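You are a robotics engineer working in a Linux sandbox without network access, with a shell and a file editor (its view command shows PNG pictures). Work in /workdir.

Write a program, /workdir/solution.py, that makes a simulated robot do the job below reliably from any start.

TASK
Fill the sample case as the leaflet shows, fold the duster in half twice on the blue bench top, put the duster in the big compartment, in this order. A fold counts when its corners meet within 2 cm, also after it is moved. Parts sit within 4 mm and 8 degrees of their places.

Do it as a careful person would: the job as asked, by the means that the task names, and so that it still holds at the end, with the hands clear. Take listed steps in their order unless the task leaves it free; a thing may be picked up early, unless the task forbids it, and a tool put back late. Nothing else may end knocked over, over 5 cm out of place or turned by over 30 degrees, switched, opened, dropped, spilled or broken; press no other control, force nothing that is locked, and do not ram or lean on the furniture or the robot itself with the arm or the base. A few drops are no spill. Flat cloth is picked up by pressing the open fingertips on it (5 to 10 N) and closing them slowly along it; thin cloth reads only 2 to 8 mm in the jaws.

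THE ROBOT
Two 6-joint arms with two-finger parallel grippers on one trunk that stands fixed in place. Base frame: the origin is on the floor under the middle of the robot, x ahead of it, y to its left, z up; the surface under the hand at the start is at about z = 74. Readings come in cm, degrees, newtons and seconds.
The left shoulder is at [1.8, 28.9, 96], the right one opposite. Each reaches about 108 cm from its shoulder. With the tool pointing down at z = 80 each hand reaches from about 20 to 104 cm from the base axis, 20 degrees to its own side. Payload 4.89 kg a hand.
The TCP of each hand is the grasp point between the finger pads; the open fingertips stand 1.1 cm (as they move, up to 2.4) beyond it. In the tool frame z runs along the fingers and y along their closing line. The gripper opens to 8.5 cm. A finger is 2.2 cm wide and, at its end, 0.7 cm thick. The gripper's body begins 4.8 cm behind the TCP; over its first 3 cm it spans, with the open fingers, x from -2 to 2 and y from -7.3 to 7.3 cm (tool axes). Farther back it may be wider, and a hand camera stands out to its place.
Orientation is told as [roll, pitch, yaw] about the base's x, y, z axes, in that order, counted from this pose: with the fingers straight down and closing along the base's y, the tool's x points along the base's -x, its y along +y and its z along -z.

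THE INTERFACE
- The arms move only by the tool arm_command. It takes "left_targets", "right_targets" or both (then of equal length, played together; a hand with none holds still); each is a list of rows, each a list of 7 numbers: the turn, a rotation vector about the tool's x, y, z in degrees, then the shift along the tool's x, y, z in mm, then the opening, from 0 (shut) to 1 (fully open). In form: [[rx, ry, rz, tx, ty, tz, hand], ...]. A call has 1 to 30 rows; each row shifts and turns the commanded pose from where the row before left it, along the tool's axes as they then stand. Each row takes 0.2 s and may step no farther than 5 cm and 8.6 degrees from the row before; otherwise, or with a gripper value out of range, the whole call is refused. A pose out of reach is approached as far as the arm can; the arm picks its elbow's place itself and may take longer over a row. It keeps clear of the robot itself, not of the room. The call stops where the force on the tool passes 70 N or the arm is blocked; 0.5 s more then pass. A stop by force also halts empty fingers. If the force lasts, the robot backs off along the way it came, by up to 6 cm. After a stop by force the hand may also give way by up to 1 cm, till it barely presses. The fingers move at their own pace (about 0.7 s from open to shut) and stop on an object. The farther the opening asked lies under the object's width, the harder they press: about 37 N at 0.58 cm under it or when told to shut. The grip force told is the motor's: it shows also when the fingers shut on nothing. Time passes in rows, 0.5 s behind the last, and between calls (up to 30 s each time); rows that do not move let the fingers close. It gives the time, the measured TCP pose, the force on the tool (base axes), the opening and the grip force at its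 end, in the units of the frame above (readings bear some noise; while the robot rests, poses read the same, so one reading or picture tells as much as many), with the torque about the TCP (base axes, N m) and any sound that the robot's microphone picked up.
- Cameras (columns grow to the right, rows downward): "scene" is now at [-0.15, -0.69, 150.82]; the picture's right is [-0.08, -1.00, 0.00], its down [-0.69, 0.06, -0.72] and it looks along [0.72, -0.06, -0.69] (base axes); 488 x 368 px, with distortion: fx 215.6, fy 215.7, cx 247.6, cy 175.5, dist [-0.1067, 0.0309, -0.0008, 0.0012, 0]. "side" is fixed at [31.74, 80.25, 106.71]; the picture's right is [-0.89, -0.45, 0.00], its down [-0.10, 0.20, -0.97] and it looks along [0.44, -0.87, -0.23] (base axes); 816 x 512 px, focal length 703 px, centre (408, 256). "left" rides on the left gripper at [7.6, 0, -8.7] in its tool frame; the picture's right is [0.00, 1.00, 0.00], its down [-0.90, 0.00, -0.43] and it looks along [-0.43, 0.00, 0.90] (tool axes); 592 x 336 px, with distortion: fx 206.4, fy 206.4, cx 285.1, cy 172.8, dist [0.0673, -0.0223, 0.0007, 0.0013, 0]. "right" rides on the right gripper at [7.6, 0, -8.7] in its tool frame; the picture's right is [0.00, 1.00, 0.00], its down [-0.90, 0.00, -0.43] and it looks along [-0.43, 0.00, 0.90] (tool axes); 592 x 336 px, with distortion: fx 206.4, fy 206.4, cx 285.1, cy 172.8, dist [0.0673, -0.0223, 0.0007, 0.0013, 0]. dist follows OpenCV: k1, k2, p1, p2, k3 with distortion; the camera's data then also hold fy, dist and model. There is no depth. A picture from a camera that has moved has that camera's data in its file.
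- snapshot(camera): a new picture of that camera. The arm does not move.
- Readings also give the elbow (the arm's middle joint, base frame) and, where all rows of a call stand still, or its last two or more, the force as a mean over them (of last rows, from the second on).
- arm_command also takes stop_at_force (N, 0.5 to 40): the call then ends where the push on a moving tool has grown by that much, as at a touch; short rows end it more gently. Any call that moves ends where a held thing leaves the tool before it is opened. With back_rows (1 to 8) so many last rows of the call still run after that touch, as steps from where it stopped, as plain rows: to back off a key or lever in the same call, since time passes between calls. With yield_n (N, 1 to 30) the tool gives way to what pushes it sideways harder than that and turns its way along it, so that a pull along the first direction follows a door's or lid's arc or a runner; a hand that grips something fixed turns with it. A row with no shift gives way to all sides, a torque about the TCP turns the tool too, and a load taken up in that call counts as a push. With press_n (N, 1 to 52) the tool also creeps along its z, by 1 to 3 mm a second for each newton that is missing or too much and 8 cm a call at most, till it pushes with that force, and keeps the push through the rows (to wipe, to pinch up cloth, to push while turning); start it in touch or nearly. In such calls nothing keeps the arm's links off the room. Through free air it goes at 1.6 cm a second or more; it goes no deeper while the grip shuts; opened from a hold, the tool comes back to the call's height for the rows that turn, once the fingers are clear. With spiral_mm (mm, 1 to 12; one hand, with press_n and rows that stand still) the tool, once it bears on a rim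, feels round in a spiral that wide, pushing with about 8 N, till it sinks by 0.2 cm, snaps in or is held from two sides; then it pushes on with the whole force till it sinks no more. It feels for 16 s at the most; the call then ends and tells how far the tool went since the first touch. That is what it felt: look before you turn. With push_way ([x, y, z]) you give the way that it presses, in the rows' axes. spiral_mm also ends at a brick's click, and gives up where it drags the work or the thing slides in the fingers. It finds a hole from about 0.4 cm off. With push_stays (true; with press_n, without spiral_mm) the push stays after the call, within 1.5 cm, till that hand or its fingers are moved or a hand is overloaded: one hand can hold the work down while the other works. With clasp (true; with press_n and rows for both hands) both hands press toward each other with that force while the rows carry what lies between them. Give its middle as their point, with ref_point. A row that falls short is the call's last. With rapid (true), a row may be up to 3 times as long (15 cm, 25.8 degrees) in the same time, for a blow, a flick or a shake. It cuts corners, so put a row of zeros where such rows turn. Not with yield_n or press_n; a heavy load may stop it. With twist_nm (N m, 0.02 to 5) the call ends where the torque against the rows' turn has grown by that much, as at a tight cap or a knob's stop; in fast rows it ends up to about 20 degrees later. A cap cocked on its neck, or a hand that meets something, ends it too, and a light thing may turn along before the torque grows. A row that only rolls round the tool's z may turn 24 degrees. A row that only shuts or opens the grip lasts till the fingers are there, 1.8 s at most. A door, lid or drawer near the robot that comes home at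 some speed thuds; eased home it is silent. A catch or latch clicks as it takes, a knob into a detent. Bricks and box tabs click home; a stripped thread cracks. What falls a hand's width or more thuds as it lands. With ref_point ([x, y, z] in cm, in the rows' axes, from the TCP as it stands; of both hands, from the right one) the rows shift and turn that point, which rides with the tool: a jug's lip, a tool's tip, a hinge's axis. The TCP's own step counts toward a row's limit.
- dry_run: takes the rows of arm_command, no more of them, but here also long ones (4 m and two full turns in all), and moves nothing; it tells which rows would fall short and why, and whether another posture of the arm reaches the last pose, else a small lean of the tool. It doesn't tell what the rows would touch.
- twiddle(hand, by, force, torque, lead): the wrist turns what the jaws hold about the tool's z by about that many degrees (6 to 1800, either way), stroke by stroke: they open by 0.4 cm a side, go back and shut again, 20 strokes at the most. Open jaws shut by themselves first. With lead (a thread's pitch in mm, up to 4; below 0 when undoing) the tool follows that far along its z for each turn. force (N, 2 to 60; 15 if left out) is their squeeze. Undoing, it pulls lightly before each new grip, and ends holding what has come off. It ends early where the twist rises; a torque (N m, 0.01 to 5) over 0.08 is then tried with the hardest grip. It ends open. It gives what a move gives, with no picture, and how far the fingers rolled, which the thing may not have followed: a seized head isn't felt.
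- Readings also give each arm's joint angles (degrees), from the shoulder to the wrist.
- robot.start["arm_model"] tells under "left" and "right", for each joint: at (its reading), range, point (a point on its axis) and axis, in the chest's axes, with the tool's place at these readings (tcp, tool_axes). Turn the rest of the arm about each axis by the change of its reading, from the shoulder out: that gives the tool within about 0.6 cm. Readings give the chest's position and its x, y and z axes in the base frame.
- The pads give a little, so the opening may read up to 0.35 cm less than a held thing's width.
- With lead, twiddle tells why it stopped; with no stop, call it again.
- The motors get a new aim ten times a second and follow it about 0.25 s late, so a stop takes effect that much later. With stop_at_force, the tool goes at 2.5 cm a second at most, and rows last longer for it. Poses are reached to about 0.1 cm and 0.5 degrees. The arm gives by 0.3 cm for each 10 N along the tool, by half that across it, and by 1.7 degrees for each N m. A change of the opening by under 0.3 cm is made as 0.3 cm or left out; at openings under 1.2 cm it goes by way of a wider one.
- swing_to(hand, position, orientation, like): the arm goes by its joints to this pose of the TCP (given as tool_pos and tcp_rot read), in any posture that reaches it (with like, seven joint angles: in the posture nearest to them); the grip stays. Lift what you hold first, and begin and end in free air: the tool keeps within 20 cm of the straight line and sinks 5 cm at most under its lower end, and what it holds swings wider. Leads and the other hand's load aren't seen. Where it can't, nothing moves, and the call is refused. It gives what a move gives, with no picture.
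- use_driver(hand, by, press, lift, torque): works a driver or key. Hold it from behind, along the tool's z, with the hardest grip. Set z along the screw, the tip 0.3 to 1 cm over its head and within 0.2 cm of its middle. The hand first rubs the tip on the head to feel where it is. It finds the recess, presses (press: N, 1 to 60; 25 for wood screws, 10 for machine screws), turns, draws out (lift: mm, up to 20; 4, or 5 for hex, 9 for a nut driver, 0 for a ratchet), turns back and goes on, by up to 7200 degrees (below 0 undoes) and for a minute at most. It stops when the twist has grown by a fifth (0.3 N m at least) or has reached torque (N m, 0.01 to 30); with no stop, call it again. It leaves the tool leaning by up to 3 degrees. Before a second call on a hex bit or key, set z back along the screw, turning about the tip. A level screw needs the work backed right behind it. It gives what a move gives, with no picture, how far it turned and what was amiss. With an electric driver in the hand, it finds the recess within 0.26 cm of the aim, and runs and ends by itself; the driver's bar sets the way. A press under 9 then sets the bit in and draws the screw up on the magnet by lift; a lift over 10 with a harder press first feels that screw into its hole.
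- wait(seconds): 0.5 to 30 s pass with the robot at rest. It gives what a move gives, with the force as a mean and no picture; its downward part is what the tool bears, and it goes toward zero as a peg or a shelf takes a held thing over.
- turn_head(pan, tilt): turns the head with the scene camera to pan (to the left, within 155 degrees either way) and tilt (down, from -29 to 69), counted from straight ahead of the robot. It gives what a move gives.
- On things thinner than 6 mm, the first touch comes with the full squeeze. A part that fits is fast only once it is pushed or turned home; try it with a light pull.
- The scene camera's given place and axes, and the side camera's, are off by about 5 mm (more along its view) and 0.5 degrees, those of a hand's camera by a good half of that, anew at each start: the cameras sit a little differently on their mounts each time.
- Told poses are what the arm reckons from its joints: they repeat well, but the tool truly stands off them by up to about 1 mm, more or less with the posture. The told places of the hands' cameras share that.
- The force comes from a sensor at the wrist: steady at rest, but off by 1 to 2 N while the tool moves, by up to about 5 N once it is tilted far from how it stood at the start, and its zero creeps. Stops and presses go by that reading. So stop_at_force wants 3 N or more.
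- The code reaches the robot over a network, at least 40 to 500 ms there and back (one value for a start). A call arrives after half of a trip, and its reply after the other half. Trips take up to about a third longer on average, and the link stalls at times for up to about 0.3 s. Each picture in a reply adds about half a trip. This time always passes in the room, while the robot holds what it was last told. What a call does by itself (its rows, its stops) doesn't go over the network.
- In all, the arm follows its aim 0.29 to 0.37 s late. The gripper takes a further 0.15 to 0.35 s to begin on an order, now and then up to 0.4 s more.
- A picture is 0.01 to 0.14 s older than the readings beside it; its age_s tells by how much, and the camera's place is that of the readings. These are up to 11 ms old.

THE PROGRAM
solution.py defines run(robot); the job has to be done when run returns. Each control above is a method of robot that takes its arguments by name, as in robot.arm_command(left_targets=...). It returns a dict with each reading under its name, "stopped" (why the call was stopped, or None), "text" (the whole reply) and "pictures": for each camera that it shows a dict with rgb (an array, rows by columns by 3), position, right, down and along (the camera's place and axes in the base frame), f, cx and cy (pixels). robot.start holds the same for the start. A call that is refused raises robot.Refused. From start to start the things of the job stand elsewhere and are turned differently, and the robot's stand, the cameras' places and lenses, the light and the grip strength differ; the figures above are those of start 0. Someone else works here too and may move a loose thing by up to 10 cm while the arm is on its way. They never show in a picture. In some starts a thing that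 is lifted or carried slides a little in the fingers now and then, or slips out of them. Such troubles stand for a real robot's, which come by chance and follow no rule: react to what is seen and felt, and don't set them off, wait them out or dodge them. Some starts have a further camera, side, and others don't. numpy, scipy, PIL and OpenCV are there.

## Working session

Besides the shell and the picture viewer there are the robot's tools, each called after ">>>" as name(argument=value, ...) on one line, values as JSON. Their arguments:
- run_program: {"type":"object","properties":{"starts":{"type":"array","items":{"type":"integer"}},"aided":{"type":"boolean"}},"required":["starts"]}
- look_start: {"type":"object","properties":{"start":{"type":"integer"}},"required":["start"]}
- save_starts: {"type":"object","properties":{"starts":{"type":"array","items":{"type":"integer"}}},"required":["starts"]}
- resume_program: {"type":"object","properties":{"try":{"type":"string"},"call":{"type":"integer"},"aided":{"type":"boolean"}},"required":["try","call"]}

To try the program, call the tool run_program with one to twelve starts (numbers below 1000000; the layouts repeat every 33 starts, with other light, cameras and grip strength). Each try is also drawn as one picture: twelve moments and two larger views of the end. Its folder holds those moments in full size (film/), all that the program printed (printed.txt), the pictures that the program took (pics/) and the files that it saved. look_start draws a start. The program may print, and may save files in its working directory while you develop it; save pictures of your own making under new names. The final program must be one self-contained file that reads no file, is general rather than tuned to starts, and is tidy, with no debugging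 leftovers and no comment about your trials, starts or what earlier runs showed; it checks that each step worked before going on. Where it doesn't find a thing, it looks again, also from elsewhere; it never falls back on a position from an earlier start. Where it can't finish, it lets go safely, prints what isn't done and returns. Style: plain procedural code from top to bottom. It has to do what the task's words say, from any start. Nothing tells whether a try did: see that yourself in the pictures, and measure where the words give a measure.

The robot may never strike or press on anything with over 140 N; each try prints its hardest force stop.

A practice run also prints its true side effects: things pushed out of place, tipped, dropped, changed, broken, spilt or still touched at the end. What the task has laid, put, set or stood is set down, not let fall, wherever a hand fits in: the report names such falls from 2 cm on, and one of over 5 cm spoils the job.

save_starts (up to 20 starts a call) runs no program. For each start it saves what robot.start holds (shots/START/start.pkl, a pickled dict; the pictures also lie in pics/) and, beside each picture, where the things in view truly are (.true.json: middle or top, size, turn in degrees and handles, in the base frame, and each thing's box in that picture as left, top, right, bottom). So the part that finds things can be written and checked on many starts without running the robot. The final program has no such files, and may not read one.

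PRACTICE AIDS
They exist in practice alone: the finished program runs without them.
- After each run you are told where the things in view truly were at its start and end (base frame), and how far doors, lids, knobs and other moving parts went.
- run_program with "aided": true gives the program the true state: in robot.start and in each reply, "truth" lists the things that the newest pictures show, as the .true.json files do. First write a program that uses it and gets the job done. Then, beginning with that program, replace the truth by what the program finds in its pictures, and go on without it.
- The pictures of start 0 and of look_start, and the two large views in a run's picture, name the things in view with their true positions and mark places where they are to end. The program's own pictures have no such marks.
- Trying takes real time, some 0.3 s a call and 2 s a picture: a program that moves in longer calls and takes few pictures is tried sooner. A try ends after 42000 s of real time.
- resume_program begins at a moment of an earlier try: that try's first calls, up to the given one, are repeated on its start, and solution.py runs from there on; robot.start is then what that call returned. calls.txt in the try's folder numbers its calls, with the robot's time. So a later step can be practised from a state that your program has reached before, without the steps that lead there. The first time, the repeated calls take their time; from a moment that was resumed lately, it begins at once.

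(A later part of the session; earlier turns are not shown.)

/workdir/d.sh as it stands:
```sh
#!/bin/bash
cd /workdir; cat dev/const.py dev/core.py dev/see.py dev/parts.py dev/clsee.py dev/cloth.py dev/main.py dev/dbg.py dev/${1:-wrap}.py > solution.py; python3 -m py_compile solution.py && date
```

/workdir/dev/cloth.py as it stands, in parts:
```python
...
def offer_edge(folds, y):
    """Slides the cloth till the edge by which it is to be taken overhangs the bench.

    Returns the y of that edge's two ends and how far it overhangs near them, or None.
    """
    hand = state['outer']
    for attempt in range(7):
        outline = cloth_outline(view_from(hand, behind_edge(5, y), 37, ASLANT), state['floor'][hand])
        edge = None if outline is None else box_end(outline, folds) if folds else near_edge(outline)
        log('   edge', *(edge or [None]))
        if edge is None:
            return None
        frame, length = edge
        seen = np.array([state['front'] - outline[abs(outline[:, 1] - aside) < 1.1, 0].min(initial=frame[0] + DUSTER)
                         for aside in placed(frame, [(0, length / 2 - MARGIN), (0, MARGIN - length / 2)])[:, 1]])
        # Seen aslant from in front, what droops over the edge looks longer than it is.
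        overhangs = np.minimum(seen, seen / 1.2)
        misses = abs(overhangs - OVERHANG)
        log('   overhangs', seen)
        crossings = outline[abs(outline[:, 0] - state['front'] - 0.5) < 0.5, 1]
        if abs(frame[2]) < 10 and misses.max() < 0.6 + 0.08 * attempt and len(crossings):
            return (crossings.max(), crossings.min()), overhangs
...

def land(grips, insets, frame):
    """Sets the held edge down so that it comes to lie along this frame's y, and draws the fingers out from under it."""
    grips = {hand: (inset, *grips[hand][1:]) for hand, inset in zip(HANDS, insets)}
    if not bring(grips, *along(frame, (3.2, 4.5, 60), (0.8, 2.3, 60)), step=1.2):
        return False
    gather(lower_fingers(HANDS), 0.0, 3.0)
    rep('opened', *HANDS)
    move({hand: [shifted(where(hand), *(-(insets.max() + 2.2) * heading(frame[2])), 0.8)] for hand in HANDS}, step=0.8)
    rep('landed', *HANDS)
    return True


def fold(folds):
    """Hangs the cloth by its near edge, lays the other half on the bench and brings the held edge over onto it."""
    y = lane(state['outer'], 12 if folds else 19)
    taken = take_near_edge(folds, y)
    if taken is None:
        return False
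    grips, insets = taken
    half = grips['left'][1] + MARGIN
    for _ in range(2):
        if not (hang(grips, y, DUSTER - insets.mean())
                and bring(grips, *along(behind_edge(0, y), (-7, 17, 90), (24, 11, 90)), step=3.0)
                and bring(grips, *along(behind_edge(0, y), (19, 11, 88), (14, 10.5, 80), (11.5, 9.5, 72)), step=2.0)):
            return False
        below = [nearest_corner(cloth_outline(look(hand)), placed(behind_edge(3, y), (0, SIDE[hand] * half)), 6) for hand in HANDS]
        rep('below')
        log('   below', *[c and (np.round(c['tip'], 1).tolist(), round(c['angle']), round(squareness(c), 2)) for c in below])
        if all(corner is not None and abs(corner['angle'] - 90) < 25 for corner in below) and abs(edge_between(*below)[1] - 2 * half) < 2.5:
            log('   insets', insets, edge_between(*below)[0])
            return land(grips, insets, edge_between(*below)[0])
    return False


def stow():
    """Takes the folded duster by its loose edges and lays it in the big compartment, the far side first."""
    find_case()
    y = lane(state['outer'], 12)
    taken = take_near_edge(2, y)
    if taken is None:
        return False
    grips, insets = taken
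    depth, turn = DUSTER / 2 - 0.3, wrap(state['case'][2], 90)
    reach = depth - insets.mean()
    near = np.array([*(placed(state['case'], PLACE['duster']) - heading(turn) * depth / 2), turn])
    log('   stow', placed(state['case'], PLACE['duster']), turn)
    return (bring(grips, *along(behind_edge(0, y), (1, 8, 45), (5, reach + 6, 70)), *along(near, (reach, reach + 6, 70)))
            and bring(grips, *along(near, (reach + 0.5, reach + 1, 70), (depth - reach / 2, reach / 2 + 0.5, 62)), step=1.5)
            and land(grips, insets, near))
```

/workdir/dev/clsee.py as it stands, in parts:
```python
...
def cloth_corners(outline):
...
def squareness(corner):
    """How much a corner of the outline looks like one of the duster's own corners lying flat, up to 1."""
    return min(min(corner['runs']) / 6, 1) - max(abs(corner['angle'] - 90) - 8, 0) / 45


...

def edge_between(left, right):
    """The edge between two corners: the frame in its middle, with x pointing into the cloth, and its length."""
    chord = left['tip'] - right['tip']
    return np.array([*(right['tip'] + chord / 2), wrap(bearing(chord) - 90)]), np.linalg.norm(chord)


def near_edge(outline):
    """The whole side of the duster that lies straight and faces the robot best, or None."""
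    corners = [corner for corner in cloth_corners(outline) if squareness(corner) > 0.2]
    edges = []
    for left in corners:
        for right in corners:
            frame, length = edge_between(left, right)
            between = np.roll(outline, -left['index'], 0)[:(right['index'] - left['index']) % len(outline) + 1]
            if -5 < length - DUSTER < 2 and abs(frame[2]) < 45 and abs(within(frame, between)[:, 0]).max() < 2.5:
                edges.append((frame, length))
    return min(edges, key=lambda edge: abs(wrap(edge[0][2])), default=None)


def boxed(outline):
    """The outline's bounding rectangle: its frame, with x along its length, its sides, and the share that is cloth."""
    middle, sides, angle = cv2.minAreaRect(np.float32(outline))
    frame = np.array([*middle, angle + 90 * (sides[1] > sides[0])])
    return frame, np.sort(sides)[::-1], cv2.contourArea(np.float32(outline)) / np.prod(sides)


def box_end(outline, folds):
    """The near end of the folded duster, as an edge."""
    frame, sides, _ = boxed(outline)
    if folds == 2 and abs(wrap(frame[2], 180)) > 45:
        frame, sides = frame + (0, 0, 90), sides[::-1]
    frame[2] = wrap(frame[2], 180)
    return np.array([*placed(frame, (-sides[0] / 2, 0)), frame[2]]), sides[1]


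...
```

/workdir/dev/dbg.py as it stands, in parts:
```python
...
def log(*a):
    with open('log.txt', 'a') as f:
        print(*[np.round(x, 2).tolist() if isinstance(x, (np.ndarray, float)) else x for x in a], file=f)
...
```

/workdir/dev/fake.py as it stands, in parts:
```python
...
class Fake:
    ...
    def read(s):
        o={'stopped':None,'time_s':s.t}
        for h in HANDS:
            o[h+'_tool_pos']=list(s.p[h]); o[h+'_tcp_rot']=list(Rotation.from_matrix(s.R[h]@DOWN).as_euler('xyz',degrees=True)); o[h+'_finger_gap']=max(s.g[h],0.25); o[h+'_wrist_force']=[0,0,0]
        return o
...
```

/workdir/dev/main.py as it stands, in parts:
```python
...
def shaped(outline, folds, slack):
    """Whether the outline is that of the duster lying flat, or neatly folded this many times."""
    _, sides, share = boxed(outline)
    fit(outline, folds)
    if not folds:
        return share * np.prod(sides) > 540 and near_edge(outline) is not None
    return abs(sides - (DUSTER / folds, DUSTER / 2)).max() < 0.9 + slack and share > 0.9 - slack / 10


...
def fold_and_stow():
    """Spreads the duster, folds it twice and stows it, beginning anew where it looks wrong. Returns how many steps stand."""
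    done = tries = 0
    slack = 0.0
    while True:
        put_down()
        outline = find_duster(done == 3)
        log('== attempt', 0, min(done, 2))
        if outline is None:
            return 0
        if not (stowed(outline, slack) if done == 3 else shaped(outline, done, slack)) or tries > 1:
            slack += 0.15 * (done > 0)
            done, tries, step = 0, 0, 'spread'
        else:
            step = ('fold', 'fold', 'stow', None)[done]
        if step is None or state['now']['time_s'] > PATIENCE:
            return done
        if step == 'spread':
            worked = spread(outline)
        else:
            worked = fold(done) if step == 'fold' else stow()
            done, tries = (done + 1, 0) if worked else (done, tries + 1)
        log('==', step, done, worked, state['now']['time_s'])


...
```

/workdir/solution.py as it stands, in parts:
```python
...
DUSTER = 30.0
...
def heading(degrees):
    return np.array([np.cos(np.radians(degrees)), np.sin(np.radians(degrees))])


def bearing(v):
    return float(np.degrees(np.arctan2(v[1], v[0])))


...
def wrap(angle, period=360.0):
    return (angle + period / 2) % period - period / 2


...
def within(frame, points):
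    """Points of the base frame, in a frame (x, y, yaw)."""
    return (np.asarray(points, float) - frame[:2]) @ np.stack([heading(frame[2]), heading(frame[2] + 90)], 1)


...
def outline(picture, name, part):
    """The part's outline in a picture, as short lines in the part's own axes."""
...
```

View /workdir/tmp/a.png

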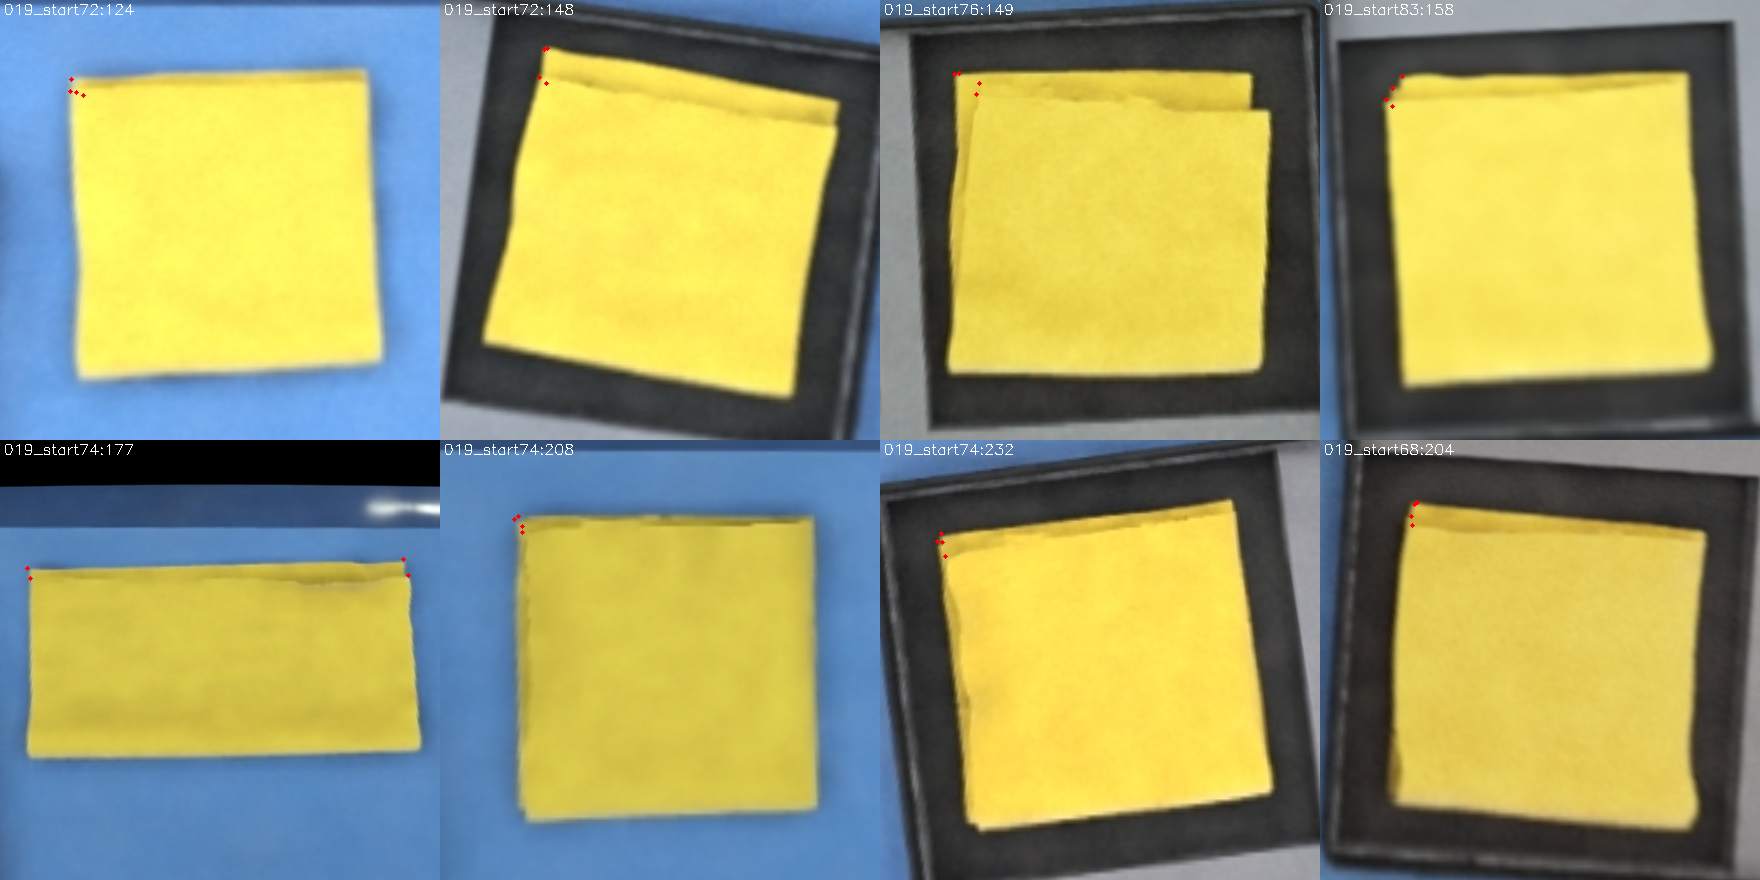

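```bash
cd /workdir && cat > dev/t36.py <<'E'
import re,sys,glob,numpy as np,ast
np.set_printoptions(precision=1,suppress=True,floatmode='fixed',sign=' ',linewidth=220)
def corners(l):
    m=re.search(r'\((\[\[.*?\]\])',l); return np.array(ast.literal_eval(m[1]))
out={0:[],1:[]}
for f in sorted(sum((glob.glob('runs/%s_start*/log.txt'%r) for r in sys.argv[1:]),[])):
    L=open(f).read().split('\n'); front=None; folds=0
    for i,l in enumerate(L):
        if l.startswith('zone'): front=float(l.split()[3]); outer=l.split()[1]
        if l.startswith('== attempt'): folds=int(l.split()[3])
        if l.startswith('taken'): T=corners(l); 
        if l.startswith('   overhangs'): seen=np.array(ast.literal_eval(l.split('overhangs')[1].strip()))
        if l.startswith('   insets') and L[i+3].startswith('landed'):
            ins=np.array(ast.literal_eval(re.findall(r'\[.*?\]',l)[0]))
            B=corners(L[i-2]); H=corners(L[i+1]); O=corners(L[i+2]); R=corners(L[i+3])
            held=sorted([j for j in range(4) if B[j,2]>79],key=lambda j:-B[j,1]); low=sorted([j for j in range(4) if j not in held],key=lambda j:-B[j,1])
            if len(held)!=2: continue
            S=np.array(re.findall(r'\(\[(.*?), (.*?)\]',L[i-1]),float)
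            k=np.argmin([np.linalg.norm(s-B[low,:2].mean(0)) for s in S])
            true=np.hypot(front-T[held,0],T[held,2]-74.1)
            if not folds:
                row=np.concatenate([ins,true,(S-B[low,:2]).ravel(),(O-H)[held,:2].ravel(),(R[held]-R[low])[:,:2].ravel()])
                print(f.split('/')[1][4:],outer[0],0,'ins',row[:2],'len',row[2:4],'see',row[4:8],'open',row[8:12],'err',row[12:])
            else:
                row=np.concatenate([[ins[k]],np.sort(true),S[k]-B[low,:2].mean(0),(O-H)[held,:2].mean(0),R[held,:2].mean(0)-R[low,:2].mean(0),[k]])
                print(f.split('/')[1][4:],outer[0],1,'ins',ins,k,'len',row[1:3],'see',row[3:5],'open',row[5:7],'err',row[7:9])
            out[folds].append(row)
for k in out: print(k,'mean',np.mean(out[k],0),'\n   std',np.std(out[k],0))
E
python3 dev/t36.py 019 | sort -k3,3 -s
```

```text
start66 l 0 ins [ 2.1  2.3] len [ 2.6  2.8] see [ 0.4  0.2  0.0 -0.1] open [ 0.3 -0.3  0.4  0.5] err [ 0.5  0.5  0.8 -0.3]
start68 l 0 ins [ 1.9  2.1] len [ 2.2  2.4] see [ 0.3 -0.1  0.1  0.2] open [ 0.5 -0.1  0.3  0.5] err [ 0.5  0.8  0.3  0.2]
start70 l 0 ins [ 1.5  2.2] len [ 2.0  2.7] see [ 0.0  0.1  0.1 -0.1] open [ 0.8 -0.6  1.1  1.3] err [-0.3  0.2  0.5  0.0]
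start72 l 0 ins [ 1.9  2.5] len [ 2.6  2.8] see [ 0.0  0.0  0.4  0.4] open [ 0.1 -0.4  1.0  0.6] err [-0.1  1.0  1.6 -0.1]
start73 l 0 ins [ 1.7  1.9] len [ 2.5  2.4] see [ 0.3  0.2  0.2 -0.1] open [ 0.2 -0.2  0.1  0.7] err [ 0.3  0.5  0.8  0.0]
start74 l 0 ins [ 2.8  1.9] len [ 2.0  2.2] see [ 0.4  0.1  0.2  0.1] open [ 1.8 -0.2  0.8  0.8] err [ 1.3  0.0  0.8  0.2]
start75 l 0 ins [ 1.7  1.8] len [ 2.2  2.4] see [ 0.2  0.0  0.0  0.0] open [ 0.6 -0.1  0.5  0.4] err [ 0.2 -0.1  0.4  0.1]
start76 l 0 ins [ 2.2  1.8] len [ 2.3  2.1] see [ 0.0  0.1 -0.1 -0.1] open [ 0.7 -0.5  1.6  1.1] err [-0.1  0.4  0.6 -0.6]
start82 l 0 ins [ 1.5  2.0] len [ 2.3  2.6] see [ 0.1  0.1  0.1  0.2] open [ 1.5 -0.6  0.7  0.6] err [ 0.2  0.0  0.5  0.0]
start83 l 0 ins [ 1.6  2.0] len [ 1.7  2.5] see [ 0.1  0.3  0.0  0.4] open [ 0.9 -0.5  1.2  1.4] err [ 0.0  1.0  0.4  0.2]
start84 l 0 ins [ 2.5  1.5] len [ 3.0  2.4] see [ 0.2 -0.2  0.0 -0.1] open [ 0.4 -0.3  1.8  1.5] err [-0.1  0.0  0.3  0.2]
start86 l 0 ins [ 1.8  2.0] len [ 2.3  2.4] see [ 0.1 -0.1  0.0  0.0] open [ 0.9 -0.2  1.1  1.3] err [ 0.0  0.8  0.0 -0.1]
   std [ 0.2  0.4  0.3  0.1  0.2  0.2  0.2  0.2  0.4  0.3]
   std [ 0.4  0.2  0.3  0.2  0.1  0.1  0.1  0.2  0.5  0.2  0.5  0.4  0.4  0.4  0.4  0.2]
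start66 l 1 ins [ 2.7  1.8] 1 len [ 1.7  2.5] see [-0.1 -0.2] open [ 0.6  0.4] err [ 0.3  0.4]
start68 l 1 ins [ 3.0  2.1] 1 len [ 2.1  2.8] see [-0.1 -0.2] open [ 0.5  0.0] err [ 0.5 -0.2]
start70 l 1 ins [ 2.7  2.1] 1 len [ 2.3  2.5] see [-0.0  0.0] open [ 1.0  0.4] err [ 0.7 -0.1]
start72 l 1 ins [ 2.9  1.8] 1 len [ 1.2  2.2] see [-0.3  0.2] open [ 0.3  0.3] err [ 0.4  0.2]
start73 l 1 ins [ 2.6  1.9] 1 len [ 1.8  2.4] see [-0.1  0.0] open [ 0.5  0.1] err [ 0.6 -0.2]
start74 l 1 ins [ 2.2  1.8] 1 len [ 1.9  2.3] see [-0.2  0.0] open [ 0.8 -0.0] err [ 0.3  0.2]
start75 l 1 ins [ 2.6  1.9] 1 len [ 2.1  2.3] see [-0.2 -0.2] open [ 0.8  0.1] err [ 0.6 -0.3]
start76 l 1 ins [ 2.8  1.9] 1 len [ 1.9  2.4] see [ 0.0 -0.0] open [ 0.8  0.0] err [ 0.2  1.1]
start82 l 1 ins [ 2.6  2.0] 0 len [ 3.1  3.2] see [ 0.2  0.3] open [ 0.5 -0.0] err [ 0.8  0.3]
start83 l 1 ins [ 2.6  2.1] 1 len [ 1.9  3.0] see [-0.3 -0.1] open [ 0.4  0.1] err [ 0.7 -0.4]
start84 l 1 ins [ 2.8  2.0] 1 len [ 2.3  2.6] see [-0.2 -0.1] open [ 0.4  0.0] err [ 0.7 -0.4]
start86 l 1 ins [ 2.8  1.9] 1 len [ 1.7  2.6] see [-0.1 -0.2] open [ 0.7 -0.1] err [ 0.6 -0.4]
0 mean [ 1.9  2.0  2.3  2.5  0.2  0.1  0.1  0.1  0.7 -0.3  0.9  0.9  0.2  0.4  0.6 -0.0] 
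1 mean [ 2.0  2.0  2.6 -0.1 -0.0  0.6  0.1  0.5  0.0  0.9] 
```

```bash
cd /workdir && python3 - <<'E'
def rep(a,b):
    global s
    assert s.count(a)==1,(s.count(a),a)
    s=s.replace(a,b)
p='dev/clsee.py'; s=open(p).read()
a=s.index('def edge_between'); b=s.index('def boxed')
s=s[:a]+'''def edge_between(left, right):
    """The edge between two points: the frame in its middle, with x pointing into the cloth, and its length."""
    return np.array([*(left + right) / 2, wrap(bearing(left - right) - 90)]), np.linalg.norm(left - right)


def faces_robot(outline):
    """Whether a whole side of the duster lies straight and faces the robot."""
    corners = [corner for corner in cloth_corners(outline) if squareness(corner) > 0.2]
    for left in corners:
        for right in corners:
            frame, length = edge_between(left['tip'], right['tip'])
            between = np.roll(outline, -left['index'], 0)[:(right['index'] - left['index']) % len(outline) + 1]
            if -2.6 < length - DUSTER < 2 and abs(frame[2]) < 38 and abs(within(frame, between)[:, 0]).max() < 2.5:
                return True
    return False


'''+s[b:]
rep('''def box_end(outline, folds):
    """The near end of the folded duster, as an edge."""
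''','''def near_edge(outline, folds):
    """The edge by which the duster is to be taken when it is folded this many times."""
    if not folds:
        return edge_between(*(outline[np.argmax(outline @ heading(diagonal))] for diagonal in (135, -135)))
''')
open(p,'w').write(s)
p='dev/main.py'; s=open(p).read()
rep("near_edge(outline) is not None","faces_robot(outline)")
open(p,'w').write(s)
p='dev/cloth.py'; s=open(p).read()
rep('''        edge = None if outline is None else box_end(outline, folds) if folds else near_edge(outline)
        log('   edge', *(edge or [None]))
        if edge is None:
            return None
        frame, length = edge
''','''        if outline is None:
            return None
        frame, length = near_edge(outline, folds)
        log('   edge', frame, length)
        if abs(length - (DUSTER / 2 if folds else DUSTER)) > 5:
            return None
''')
rep('''def land(grips, insets, frame):
    """Sets the held edge down so that it comes to lie along this frame's y, and draws the fingers out from under it."""''','''def land(grips, insets, frame, slack, height):
    """Sets the held edge down along this frame's y, lets go at this height and draws the fingers out from under it."""''')
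rep("(3.2, 4.5, 60), (0.8, 2.3, 60))","(slack + 2.4, height + 2.2, 60), (slack, height, 60))")
rep("* heading(frame[2])), 0.8)]","* heading(frame[2])), 3.1 - height)]")
rep('''        if all(corner is not None and abs(corner['angle'] - 90) < 25 for corner in below) and abs(edge_between(*below)[1] - 2 * half) < 2.5:
            log('   insets', insets, edge_between(*below)[0])
            return land(grips, insets, edge_between(*below)[0])
''','''        if all(corner is not None and abs(corner['angle'] - 90) < 25 for corner in below):
            frame, length = edge_between(*(corner['tip'] for corner in below))
            if abs(length - 2 * half) < 2.5:
                log('   insets', insets, frame)
                return land(grips, insets, frame, 0.1 if folds else 0.4, 2.3)
''')
rep("land(grips, insets, near))","land(grips, insets, near, 0.2, 1.45))")
open(p,'w').write(s)
E
grep -n "box_end\|near_edge\|edge_between" dev/c*[^0-9].py dev/main.py; cat > chk.py <<'E'
import ast,builtins,sys
src=open(sys.argv[1] if len(sys.argv)>1 else '/workdir/solution.py').read()
t=ast.parse(src)
defined=set(dir(builtins)); top=set()
for n in ast.walk(t):
    if isinstance(n,(ast.FunctionDef,ast.ClassDef)): defined.add(n.name)
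    elif isinstance(n,ast.Name) and isinstance(n.ctx,ast.Store): defined.add(n.id)
    elif isinstance(n,ast.arg): defined.add(n.arg)
    elif isinstance(n,ast.alias): defined.add((n.asname or n.name).split('.')[0])
    elif isinstance(n,ast.ExceptHandler) and n.name: defined.add(n.name)
used={n.id for n in ast.walk(t) if isinstance(n,ast.Name) and isinstance(n.ctx,ast.Load)}
print('undefined',used-defined)
for n in t.body:
    if isinstance(n,ast.FunctionDef):
        top.add(n.name)
        st={m.id for m in ast.walk(n) if isinstance(m,ast.Name) and isinstance(m.ctx,ast.Store)}|{m.arg for m in ast.walk(n) if isinstance(m,ast.arg)}
        ld={m.id for m in ast.walk(n) if isinstance(m,ast.Name) and isinstance(m.ctx,ast.Load)}
        if st-ld-{'_'}: print('unused in',n.name,st-ld-{'_'})
    elif isinstance(n,ast.Assign): top|={m.id for m in ast.walk(n) if isinstance(m,ast.Name) and isinstance(m.ctx,ast.Store)}
print('unused',top-used-{'run'}); print('longest line',max(map(len,src.splitlines())),'lines',len(src.splitlines()))
E
./d.sh && python3 chk.py
```

```text
dev/cloth.py:307:        frame, length = near_edge(outline, folds)
dev/cloth.py:332:def take_near_edge(folds, y):
dev/cloth.py:363:    taken = take_near_edge(folds, y)
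dev/cloth.py:377:            frame, length = edge_between(*(corner['tip'] for corner in below))
dev/cloth.py:388:    taken = take_near_edge(2, y)
dev/clsee.py:80:def edge_between(left, right):
dev/clsee.py:90:            frame, length = edge_between(left['tip'], right['tip'])
dev/clsee.py:104:def near_edge(outline, folds):
dev/clsee.py:107:        return edge_between(*(outline[np.argmax(outline @ heading(diagonal))] for diagonal in (135, -135)))
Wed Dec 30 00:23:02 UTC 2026
undefined set()
unused {'init'}
longest line 319 lines 1621
```

```bash
cd /workdir && ls && ls dev && wc -l dev/const.py dev/core.py dev/see.py dev/parts.py dev/clsee.py dev/cloth.py dev/main.py dev/dbg.py dev/wrap.py && cat d.sh && cat dev/main.py dev/dbg.py dev/wrap.py
```

```text
__pycache__
b.sh
chk.py
cv.py
cz.py
d.sh
dev
lg.py
mont.py
pics
raw.py
runs
shots
solution.py
start0
summ.py
tl.py
tmp
vw.py
base0.py
cl0.py
cloth.py
cloth_v1.py
cloth_v2.py
cloth_v3.py
cloth_v4.py
cloth_v5.py
clsee.py
clsee_v1.py
const.py
core.py
core_v1.py
dbg.py
e1.py
e2.py
e3.py
e4.py
e5.py
e6.py
fake.py
lay.py
m1.py
m2.py
m3.py
main.py
off.py
p1.py
parts.py
parts_v5.py
see.py
see_v5.py
t1.py
t10.py
t11.py
t12.py
t13.py
t14.py
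t15.py
t16.py
t17.py
t18.py
t19.py
t2.py
t20.py
t21.py
t22.py
t23.py
t24.py
t25.py
t26.py
t27.py
t28.py
t29.py
t3.py
t30.py
t31.py
t32.py
t33.py
t34.py
t35.py
t36.py
t4.py
t5.py
t6.py
t7.py
t8.py
t9.py
t_kin.py
wrap.py
wrap2.py
   48 dev/const.py
  223 dev/core.py
  323 dev/see.py
  402 dev/parts.py
  120 dev/clsee.py
  398 dev/cloth.py
   64 dev/main.py
   31 dev/dbg.py
   12 dev/wrap.py
 1621 total
#!/bin/bash
cd /workdir; cat dev/const.py dev/core.py dev/see.py dev/parts.py dev/clsee.py dev/cloth.py dev/main.py dev/dbg.py dev/${1:-wrap}.py > solution.py; python3 -m py_compile solution.py && date


# ---------------------------------------------------------------- the job

def shaped(outline, folds, slack):
    """Whether the outline is that of the duster lying flat, or neatly folded this many times."""
    _, sides, share = boxed(outline)
    fit(outline, folds)
    if not folds:
        return share * np.prod(sides) > 540 and faces_robot(outline)
    return abs(sides - (DUSTER / folds, DUSTER / 2)).max() < 0.9 + slack and share > 0.9 - slack / 10


def stowed(outline, slack):
    """Whether the outline is that of the folded duster, lying in the big compartment."""
    fit(outline, 3)
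    inside = abs(within(state['case'], outline) - PLACE['duster']) < COMPARTMENT + 0.5
    return inside.all() and abs(boxed(outline)[1] - DUSTER / 2).max() < 2.8 + slack


def fold_and_stow():
    """Spreads the duster, folds it twice and stows it, beginning anew where it looks wrong. Returns how many steps stand."""
    done = tries = 0
    slack = 0.0
    while True:
        put_down()
        outline = find_duster(done == 3)
        log('== attempt', 0, min(done, 2))
        if outline is None:
            return 0
        if not (stowed(outline, slack) if done == 3 else shaped(outline, done, slack)) or tries > 1:
            slack += 0.15 * (done > 0)
            done, tries, step = 0, 0, 'spread'
        else:
            step = ('fold', 'fold', 'stow', None)[done]
        if step is None or state['now']['time_s'] > PATIENCE:
            return done
        if step == 'spread':
            worked = spread(outline)
        else:
            worked = fold(done) if step == 'fold' else stow()
            done, tries = (done + 1, 0) if worked else (done, tries + 1)
        log('==', step, done, worked, state['now']['time_s'])


def run(robot):
    state.update(robot=robot, now=dict(robot.start), case=None, parts={}, seated=set(), hindered=set(), side='left',
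                 opening={hand: JAWS for hand in HANDS},
                 error={camera: np.zeros(6) for camera in (*HANDS, 'scene')},
                 gain={camera: np.ones(3, np.float32) for camera in (*HANDS, 'scene')})
    if not find_case():
        print('Nothing is done: the sample case was not found.')
        return
    for hand in HANDS:
        calibrate(hand)
    missing = fill_case()
    log('left over', missing, state['now']['time_s'], int(time.time() - T0))
    measure_bench()
    log('zone', state['outer'], lane(state['outer'], 0), state['front'])
    done = fold_and_stow()
    put_down()
    undone = [f'the {name} is not in its pocket' for name in missing]
    undone += ['the duster is not folded twice'] * (done < 2) + ['the duster is not in its compartment'] * (done < 3)
    print('Not done: ' + '; '.join(undone) + '.' if undone else 'Done.')

import pickle, time, os
T0 = time.time()
def log(*a):
    with open('log.txt', 'a') as f:
        print(*[np.round(x, 2).tolist() if isinstance(x, (np.ndarray, float)) else x for x in a], file=f)
def truth(name):
    return [t for t in state['now'].get('truth') or [] if t['name'] == name]
def duster():
    t = truth('duster'); return t[0] if t else None
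def tcorners():
    return np.array(duster()['own_corners'])
def rep(tag, *hands):
    st = state['now']; d = duster()
    log(tag, '#%d' % state.get('n', 0), 't', st['time_s'], 'real', int(time.time() - T0), *[x for h in hands for x in (h[0], np.round(where(h), 1), 'F', st[h + '_wrist_force'], 'gap', gap(h))], (st['stopped'] or '')[:20], d and (d['own_corners'], d['lies_open'], d.get('top_z')))
_call = call
LIMIT = [900, 4000]
class OutOfTime(Exception): pass
def call(name, **kw):
    if state['now']['time_s'] > LIMIT[0] or time.time() - T0 > LIMIT[1]: raise OutOfTime()
    r = _call(name, **kw)
    state['n'] = state.get('n', 0) + 1
    if name == 'snapshot':
        pickle.dump({'pic': r['pictures'][kw['camera']], 'now': {k: v for k, v in state['now'].items() if k not in ('pictures', 'text', 'arm_model')}, 'error': {k: v.copy() for k, v in state['error'].items()}, 'front': state.get('front'), 'case': state['case']}, open('s%03d_%s.pkl' % (state['n'], kw['camera']), 'wb'))
    if r.get('stopped') and 'as much as was asked' not in r['stopped']: log('   stopped:', r['stopped'][:100].replace('the force on the tool changed by as much as was asked','touch').split(';')[0])
    return r
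DEBUG = 0
def init(robot):
    state.update(robot=robot, now=dict(robot.start), case=None, parts={}, seated=set(), hindered=set(),
                 error={h: np.zeros(6) for h in (*HANDS, 'scene')}, gain={h: np.ones(3, np.float32) for h in (*HANDS, 'scene')})
    state['opening'] = {h: (robot.start[h + '_finger_gap'] if robot.start[h + '_grip_force'] < 5 else 0) for h in HANDS}

def fit(outline, folds):
    log('== box', folds, *boxed(outline))
    C = tcorners() if duster() else np.zeros((4, 3))
    if folds: log('== fit', np.array(fold_measures(outline)), np.array([np.linalg.norm((C[a] - C[b])[:2]) for a, b in ((0, 1), (2, 3), (1, 2), (3, 0), (0, 2), (1, 3))]), np.ptp(C[:, 2]))
_run = run
def run(robot):
    LIMIT[:] = (1300, 8000)
    try:
        _run(robot)
    except OutOfTime:
        log('out of time')
```

```bash
cd /workdir && cat dev/const.py dev/core.py
```

```text
import cv2
import numpy as np
from scipy.spatial.transform import Rotation

# Lengths are in cm and angles in degrees, all in the base frame.
HANDS = ('left', 'right')
SIDE = {'left': 1.0, 'right': -1.0}
OTHER = {'left': 'right', 'right': 'left'}
DOWN = np.diag([-1.0, 1.0, -1.0])
JAWS = 8.5
CAMERA = np.array([7.6, 0.0, -8.7])
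# The x and z of the upper front edge of the robot's trunk.
TRUNK = np.array([15.4, 80.0])

# The heights of the bench top, of the pockets' floor and of the foam.
BENCH, FLOOR, FOAM = 74.0, 74.5, 75.3
# The heights of a held part's underside on its way and over its pocket.
CARRY, HOVER = 78.5, 77.4
# The parts in the leaflet's order: their width, length and height, and the middle of their pockets in the case's frame.
STICKS = ('red', 'orange', 'yellow', 'green', 'blue', 'purple', 'pink', 'white')
PARTS = STICKS + ('battery pack', 'remote')
SIZE = {**{name: (1.2, 8.0, 1.5) for name in STICKS}, 'battery pack': (3.0, 5.0, 2.2), 'remote': (3.4, 8.0, 1.7)}
PLACE = {**{name: (3.272 * (k - 3.5), 10.4) for k, name in enumerate(STICKS)},
         'battery pack': (9.93, -10.35), 'remote': (9.93, -1.12), 'duster': (-4.0, -6.0)}
PLAY = 0.15
DOME = 0.25
ON_ITS_SIDE = 1.32
DIP = 9.0
# Half sizes of the case, of its big compartment and of the battery's label.
CASE = np.array([14.5, 16.5])
COMPARTMENT = np.array([9.78, 9.8])
LABEL = np.array([1.75, 1.15])
# The duster's side, the spacing of its outline's points, how much of it a pinch gathers, and how far it overhangs to be taken.
DUSTER = 30.0
STRIDE = 0.2
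CELL = 0.12
BITE = 3.6
OVERHANG = 2.4
ASLANT = 35
MARGIN = 2.3
# The robot's time, in seconds, after which nothing is begun anew.
PATIENCE = 1800.0
# Each thing's colour in full light, in a picture that is balanced on the bench top.
COLOUR = {'red': (262, 69, 62), 'orange': (290, 170, 66), 'yellow': (284, 264, 82), 'green': (74, 220, 110),
          'blue': (69, 152, 275), 'purple': (183, 102, 252), 'pink': (292, 194, 254), 'white': (283, 285, 287),
          'bench': (100, 147, 200)}

state = {}


# ---------------------------------------------------------------- geometry

def unit(v):
    v = np.asarray(v, float)
    return v / max(np.linalg.norm(v), 1e-9)


def heading(degrees):
    return np.array([np.cos(np.radians(degrees)), np.sin(np.radians(degrees))])


def bearing(v):
    return float(np.degrees(np.arctan2(v[1], v[0])))


def across(v):
    return np.array([-v[1], v[0]])


def wrap(angle, period=360.0):
    return (angle + period / 2) % period - period / 2


def pose(xy, z, yaw=0.0, lean=(0.0, 0.0)):
    """A tool pose: x, y, z, yaw, and the degrees by which the fingers lean toward +x and +y."""
    return np.array([xy[0], xy[1], z, yaw, lean[0], lean[1]], float)


def axes(q):
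    lean = Rotation.from_rotvec([q[5], -q[4], 0.0], degrees=True)
    return (lean * Rotation.from_euler('z', q[3], degrees=True)).as_matrix() @ DOWN


def pose_of(position, R):
    lean = unit(R[:2, 2]) * np.degrees(np.arccos(np.clip(-R[2, 2], -1, 1)))
    upright = axes(pose((0, 0), 0, 0, lean)) @ DOWN
    return pose(position, position[2], bearing(-(upright.T @ R)[:, 0]), lean)


def shoulder(hand):
    return np.array([6.0, 42.0 * SIDE[hand], 96.0])


def posture(hand, q):
    """The arm's span from shoulder to wrist, the bearing of its plane, its last three joint angles, and the wrist's place."""
    R = axes(q)
    wrist = q[:3] - 24.2 * R[:, 2] - shoulder(hand)
    offset = -13.4 * SIDE[hand]
    plane = bearing(wrist) - np.degrees(np.arcsin(np.clip(offset / np.hypot(*wrist[:2]), -1, 1)))
    normal = np.append(across(heading(plane)), 0.0)
    link = unit(np.cross(R[:, 2], normal))
    reach = wrist - 10.0 * link - offset * normal
    span = np.linalg.norm(reach)
    forearm = np.arccos(reach[2] / span) + np.arccos(np.clip((span ** 2 + 39.2 ** 2 - 42.5 ** 2) / (78.4 * span), -1, 1))
    pitch = np.degrees(forearm + np.arctan2(link[2], link[:2] @ heading(plane)))
    bend = np.degrees(np.arccos(np.clip(R[:, 2] @ normal, -1, 1)))
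    roll = np.degrees(np.arctan2(R[:, 1] @ link, -R[:, 0] @ link))
    return span, plane, pitch, bend, roll, shoulder(hand) + reach


def reachable(hand, q, most=80.6):
    span, _, pitch, bend, roll, wrist = posture(hand, q)
    from_trunk = np.linalg.norm(np.maximum(wrist[[0, 2]] - TRUNK, 0))
    return 19.0 < span < most and 0.0 < pitch < 268.0 and 20.0 < bend < 160.0 and abs(roll) < 160.0 and from_trunk > 7.8


def unwound(hand, q):
    """The same pose with its yaw counted so that the wrist gets there without meeting its stop."""
    q = q.copy()
    _, plane, _, _, roll, _ = posture(hand, q)
    q[3] = plane - roll + wrap(q[3] - plane + roll)
    return q


# ---------------------------------------------------------------- moving

def call(name, **arguments):
    reply = getattr(state['robot'], name)(**arguments)
    state['now'] = {**state['now'], **reply}
    return reply


def where(hand):
    R = Rotation.from_euler('xyz', state['now'][hand + '_tcp_rot'], degrees=True).as_matrix() @ DOWN
    return unwound(hand, pose_of(state['now'][hand + '_tool_pos'], R))


def gap(hand):
    return state['now'][hand + '_finger_gap']


def row(a, b, opening):
    Ra = axes(a)
    turn = Rotation.from_matrix(Ra.T @ axes(b)).as_rotvec(degrees=True)
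    return [float(v) for v in (*turn, *(Ra.T @ (b[:3] - a[:3]) * 10), np.clip(opening / JAWS, 0, 1))]


def move(paths, opening=None, step=4.8, **options):
    """Takes each hand of paths through its list of poses, the hands in step. Returns why it stopped, if it did."""
    if opening is not None:
        state['opening'].update({hand: opening for hand in paths})
    last = {hand: where(hand) for hand in paths}
    rows = {hand: [] for hand in paths}
    for goals in zip(*paths.values()):
        goals = {hand: unwound(hand, q) for hand, q in zip(paths, goals)}
        count = 1
        for hand, q in goals.items():
            way = np.linspace(last[hand], q, 5)
            turn = 4 * max(np.linalg.norm(row(a, b, 0)[:3]) for a, b in zip(way, way[1:]))
            count = max(count, int(np.ceil(max(np.linalg.norm(q[:3] - last[hand][:3]) / step, turn / 8.1))))
        for hand, q in goals.items():
            way = np.linspace(last[hand], q, count + 1)
            rows[hand] += [row(a, b, state['opening'][hand]) for a, b in zip(way, way[1:])]
        last = goals
    for first in range(0, len(next(iter(rows.values()))), 30):
        reply = call('arm_command', **{hand + '_targets': rows[hand][first:first + 30] for hand in rows}, **options)
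        if reply['stopped']:
            return reply['stopped']
    return None


def go(hand, *path, **options):
    return move({hand: path}, **options)


def jaws(hands, *openings, **options):
    """Works the fingers through these openings while the hands stay."""
    for hand in hands:
        state['opening'][hand] = openings[-1]
    rows = [[0.0] * 6 + [float(np.clip(o / JAWS, 0, 1))] for o in openings]
    return call('arm_command', **{hand + '_targets': rows for hand in hands}, **options)['stopped']


def shifted(q, dx=0.0, dy=0.0, dz=0.0):
    return q + [dx, dy, dz, 0, 0, 0]


def drawn_back(q, distance):
    return shifted(q, *(-distance * axes(q)[:, 2]))


def at_height(q, z):
    return pose(q, z, q[3], q[4:])


def leaning(hand, xy, z, yaw, least=0.0):
    """The pose at this place that leans outward just as far as the arm's reach asks."""
    outward = unit(np.asarray(xy[:2]) - shoulder(hand)[:2])
    for lean in np.arange(least, 56.0, 2.5):
        q = pose(xy, z, yaw, outward * lean)
        if reachable(hand, q):
            break
    return q


def finger_length(opening):
    """How far the fingertips stand beyond the TCP."""
    return np.sqrt(5.715 ** 2 - (opening / 2 - 0.6) ** 2) - 3.285


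def tips_at(xy, z, yaw, opening, pitch=0.0, roll=0.0):
    """The pose with the fingertips' middle over xy and their lowest corner at z."""
    q = pose(xy, z, yaw, heading(yaw) * pitch + heading(yaw + 90) * roll)
    R = axes(q)
    q[:3] -= finger_length(opening) * R[:, 2]
    q[2] += 1.1 * abs(R[2, 0]) + (opening / 2 + 0.7) * abs(R[2, 1])
    return q


def viewing(hand, target, yaw, distance, aside=0.0, least=0):
    """A pose from which the hand's camera sees the target clear of the fingers, or None."""
    for pitch in range(least, 46, 5):
        q = pose(target, target[2], yaw, heading(yaw) * pitch)
        q[:3] -= axes(q) @ (CAMERA + distance * unit([-0.18, 0, 1]) + [0, aside, 0])
        if reachable(hand, q) and q[2] > 82 and (q[:3] + axes(q) @ CAMERA)[0] < 100:
            return q
    return None


def travel(hand, *path, **options):
    """Takes an empty hand along a path, first up and clear of the things on the bench."""
    q = where(hand)
    return go(hand, *([at_height(q, 85)] if q[2] < 84 else []), *path, **options)


def park(hand):
    rest = pose((52, 57 * SIDE[hand]), 100)
    if np.linalg.norm(where(hand)[:3] - rest[:3]) > 1:
        travel(hand, at_height(where(hand), max(where(hand)[2], 90)), rest)


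# ---------------------------------------------------------------- seeing

def project(picture, points):
    """Pixels of points in a picture; far outside it for points that the camera does not face."""
    rel = np.asarray(points, float) - picture['position']
    depth = rel @ picture['along']
    x, y = (rel @ picture[k] / np.maximum(depth, 1e-3) for k in ('right', 'down'))
    r2 = x * x + y * y
    k1, k2, p1, p2, k3 = picture.get('dist', (0, 0, 0, 0, 0))
    radial = 1 + r2 * (k1 + r2 * (k2 + r2 * k3))
    u = (x * radial + 2 * p1 * x * y + p2 * (r2 + 2 * x * x)) * picture['f'] + picture['cx']
    v = (y * radial + 2 * p2 * x * y + p1 * (r2 + 2 * y * y)) * picture.get('fy', picture['f']) + picture['cy']
    return np.where(((depth > 0.5) & (r2 < 3.2))[..., None], np.stack([u, v], -1), -1e4)


def unproject(picture, pixels, z):
    """Where the rays through these pixels meet the level z."""
    K = np.array([[picture['f'], 0, picture['cx']], [0, picture.get('fy', picture['f']), picture['cy']], [0, 0, 1.0]])
    flat = cv2.undistortPointsIter(np.asarray(pixels, float).reshape(-1, 1, 2), K,
                                   np.asarray(picture.get('dist', np.zeros(5)), float), None, None,
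                                   (cv2.TERM_CRITERIA_COUNT, 20, 0)).reshape(-1, 2)
    rays = flat[:, :1] * picture['right'] + flat[:, 1:] * picture['down'] + picture['along']
    return (picture['position'] + rays * ((z - picture['position'][2]) / np.minimum(rays[:, 2:], -1e-3)))[:, :2]


def plan_view(picture, image, origin, size, cell, z):
    """An image from this picture's camera, redrawn on the level z: x runs down the rows, y along the columns."""
    x, y = np.meshgrid(*(origin[k] + cell * np.arange(int(size[k] / cell)) for k in (0, 1)), indexing='ij')
    uv = project(picture, np.stack([x, y, np.full_like(x, z)], -1)).astype(np.float32)
    return cv2.remap(image, uv[..., 0], uv[..., 1], cv2.INTER_LINEAR, borderValue=0)
```

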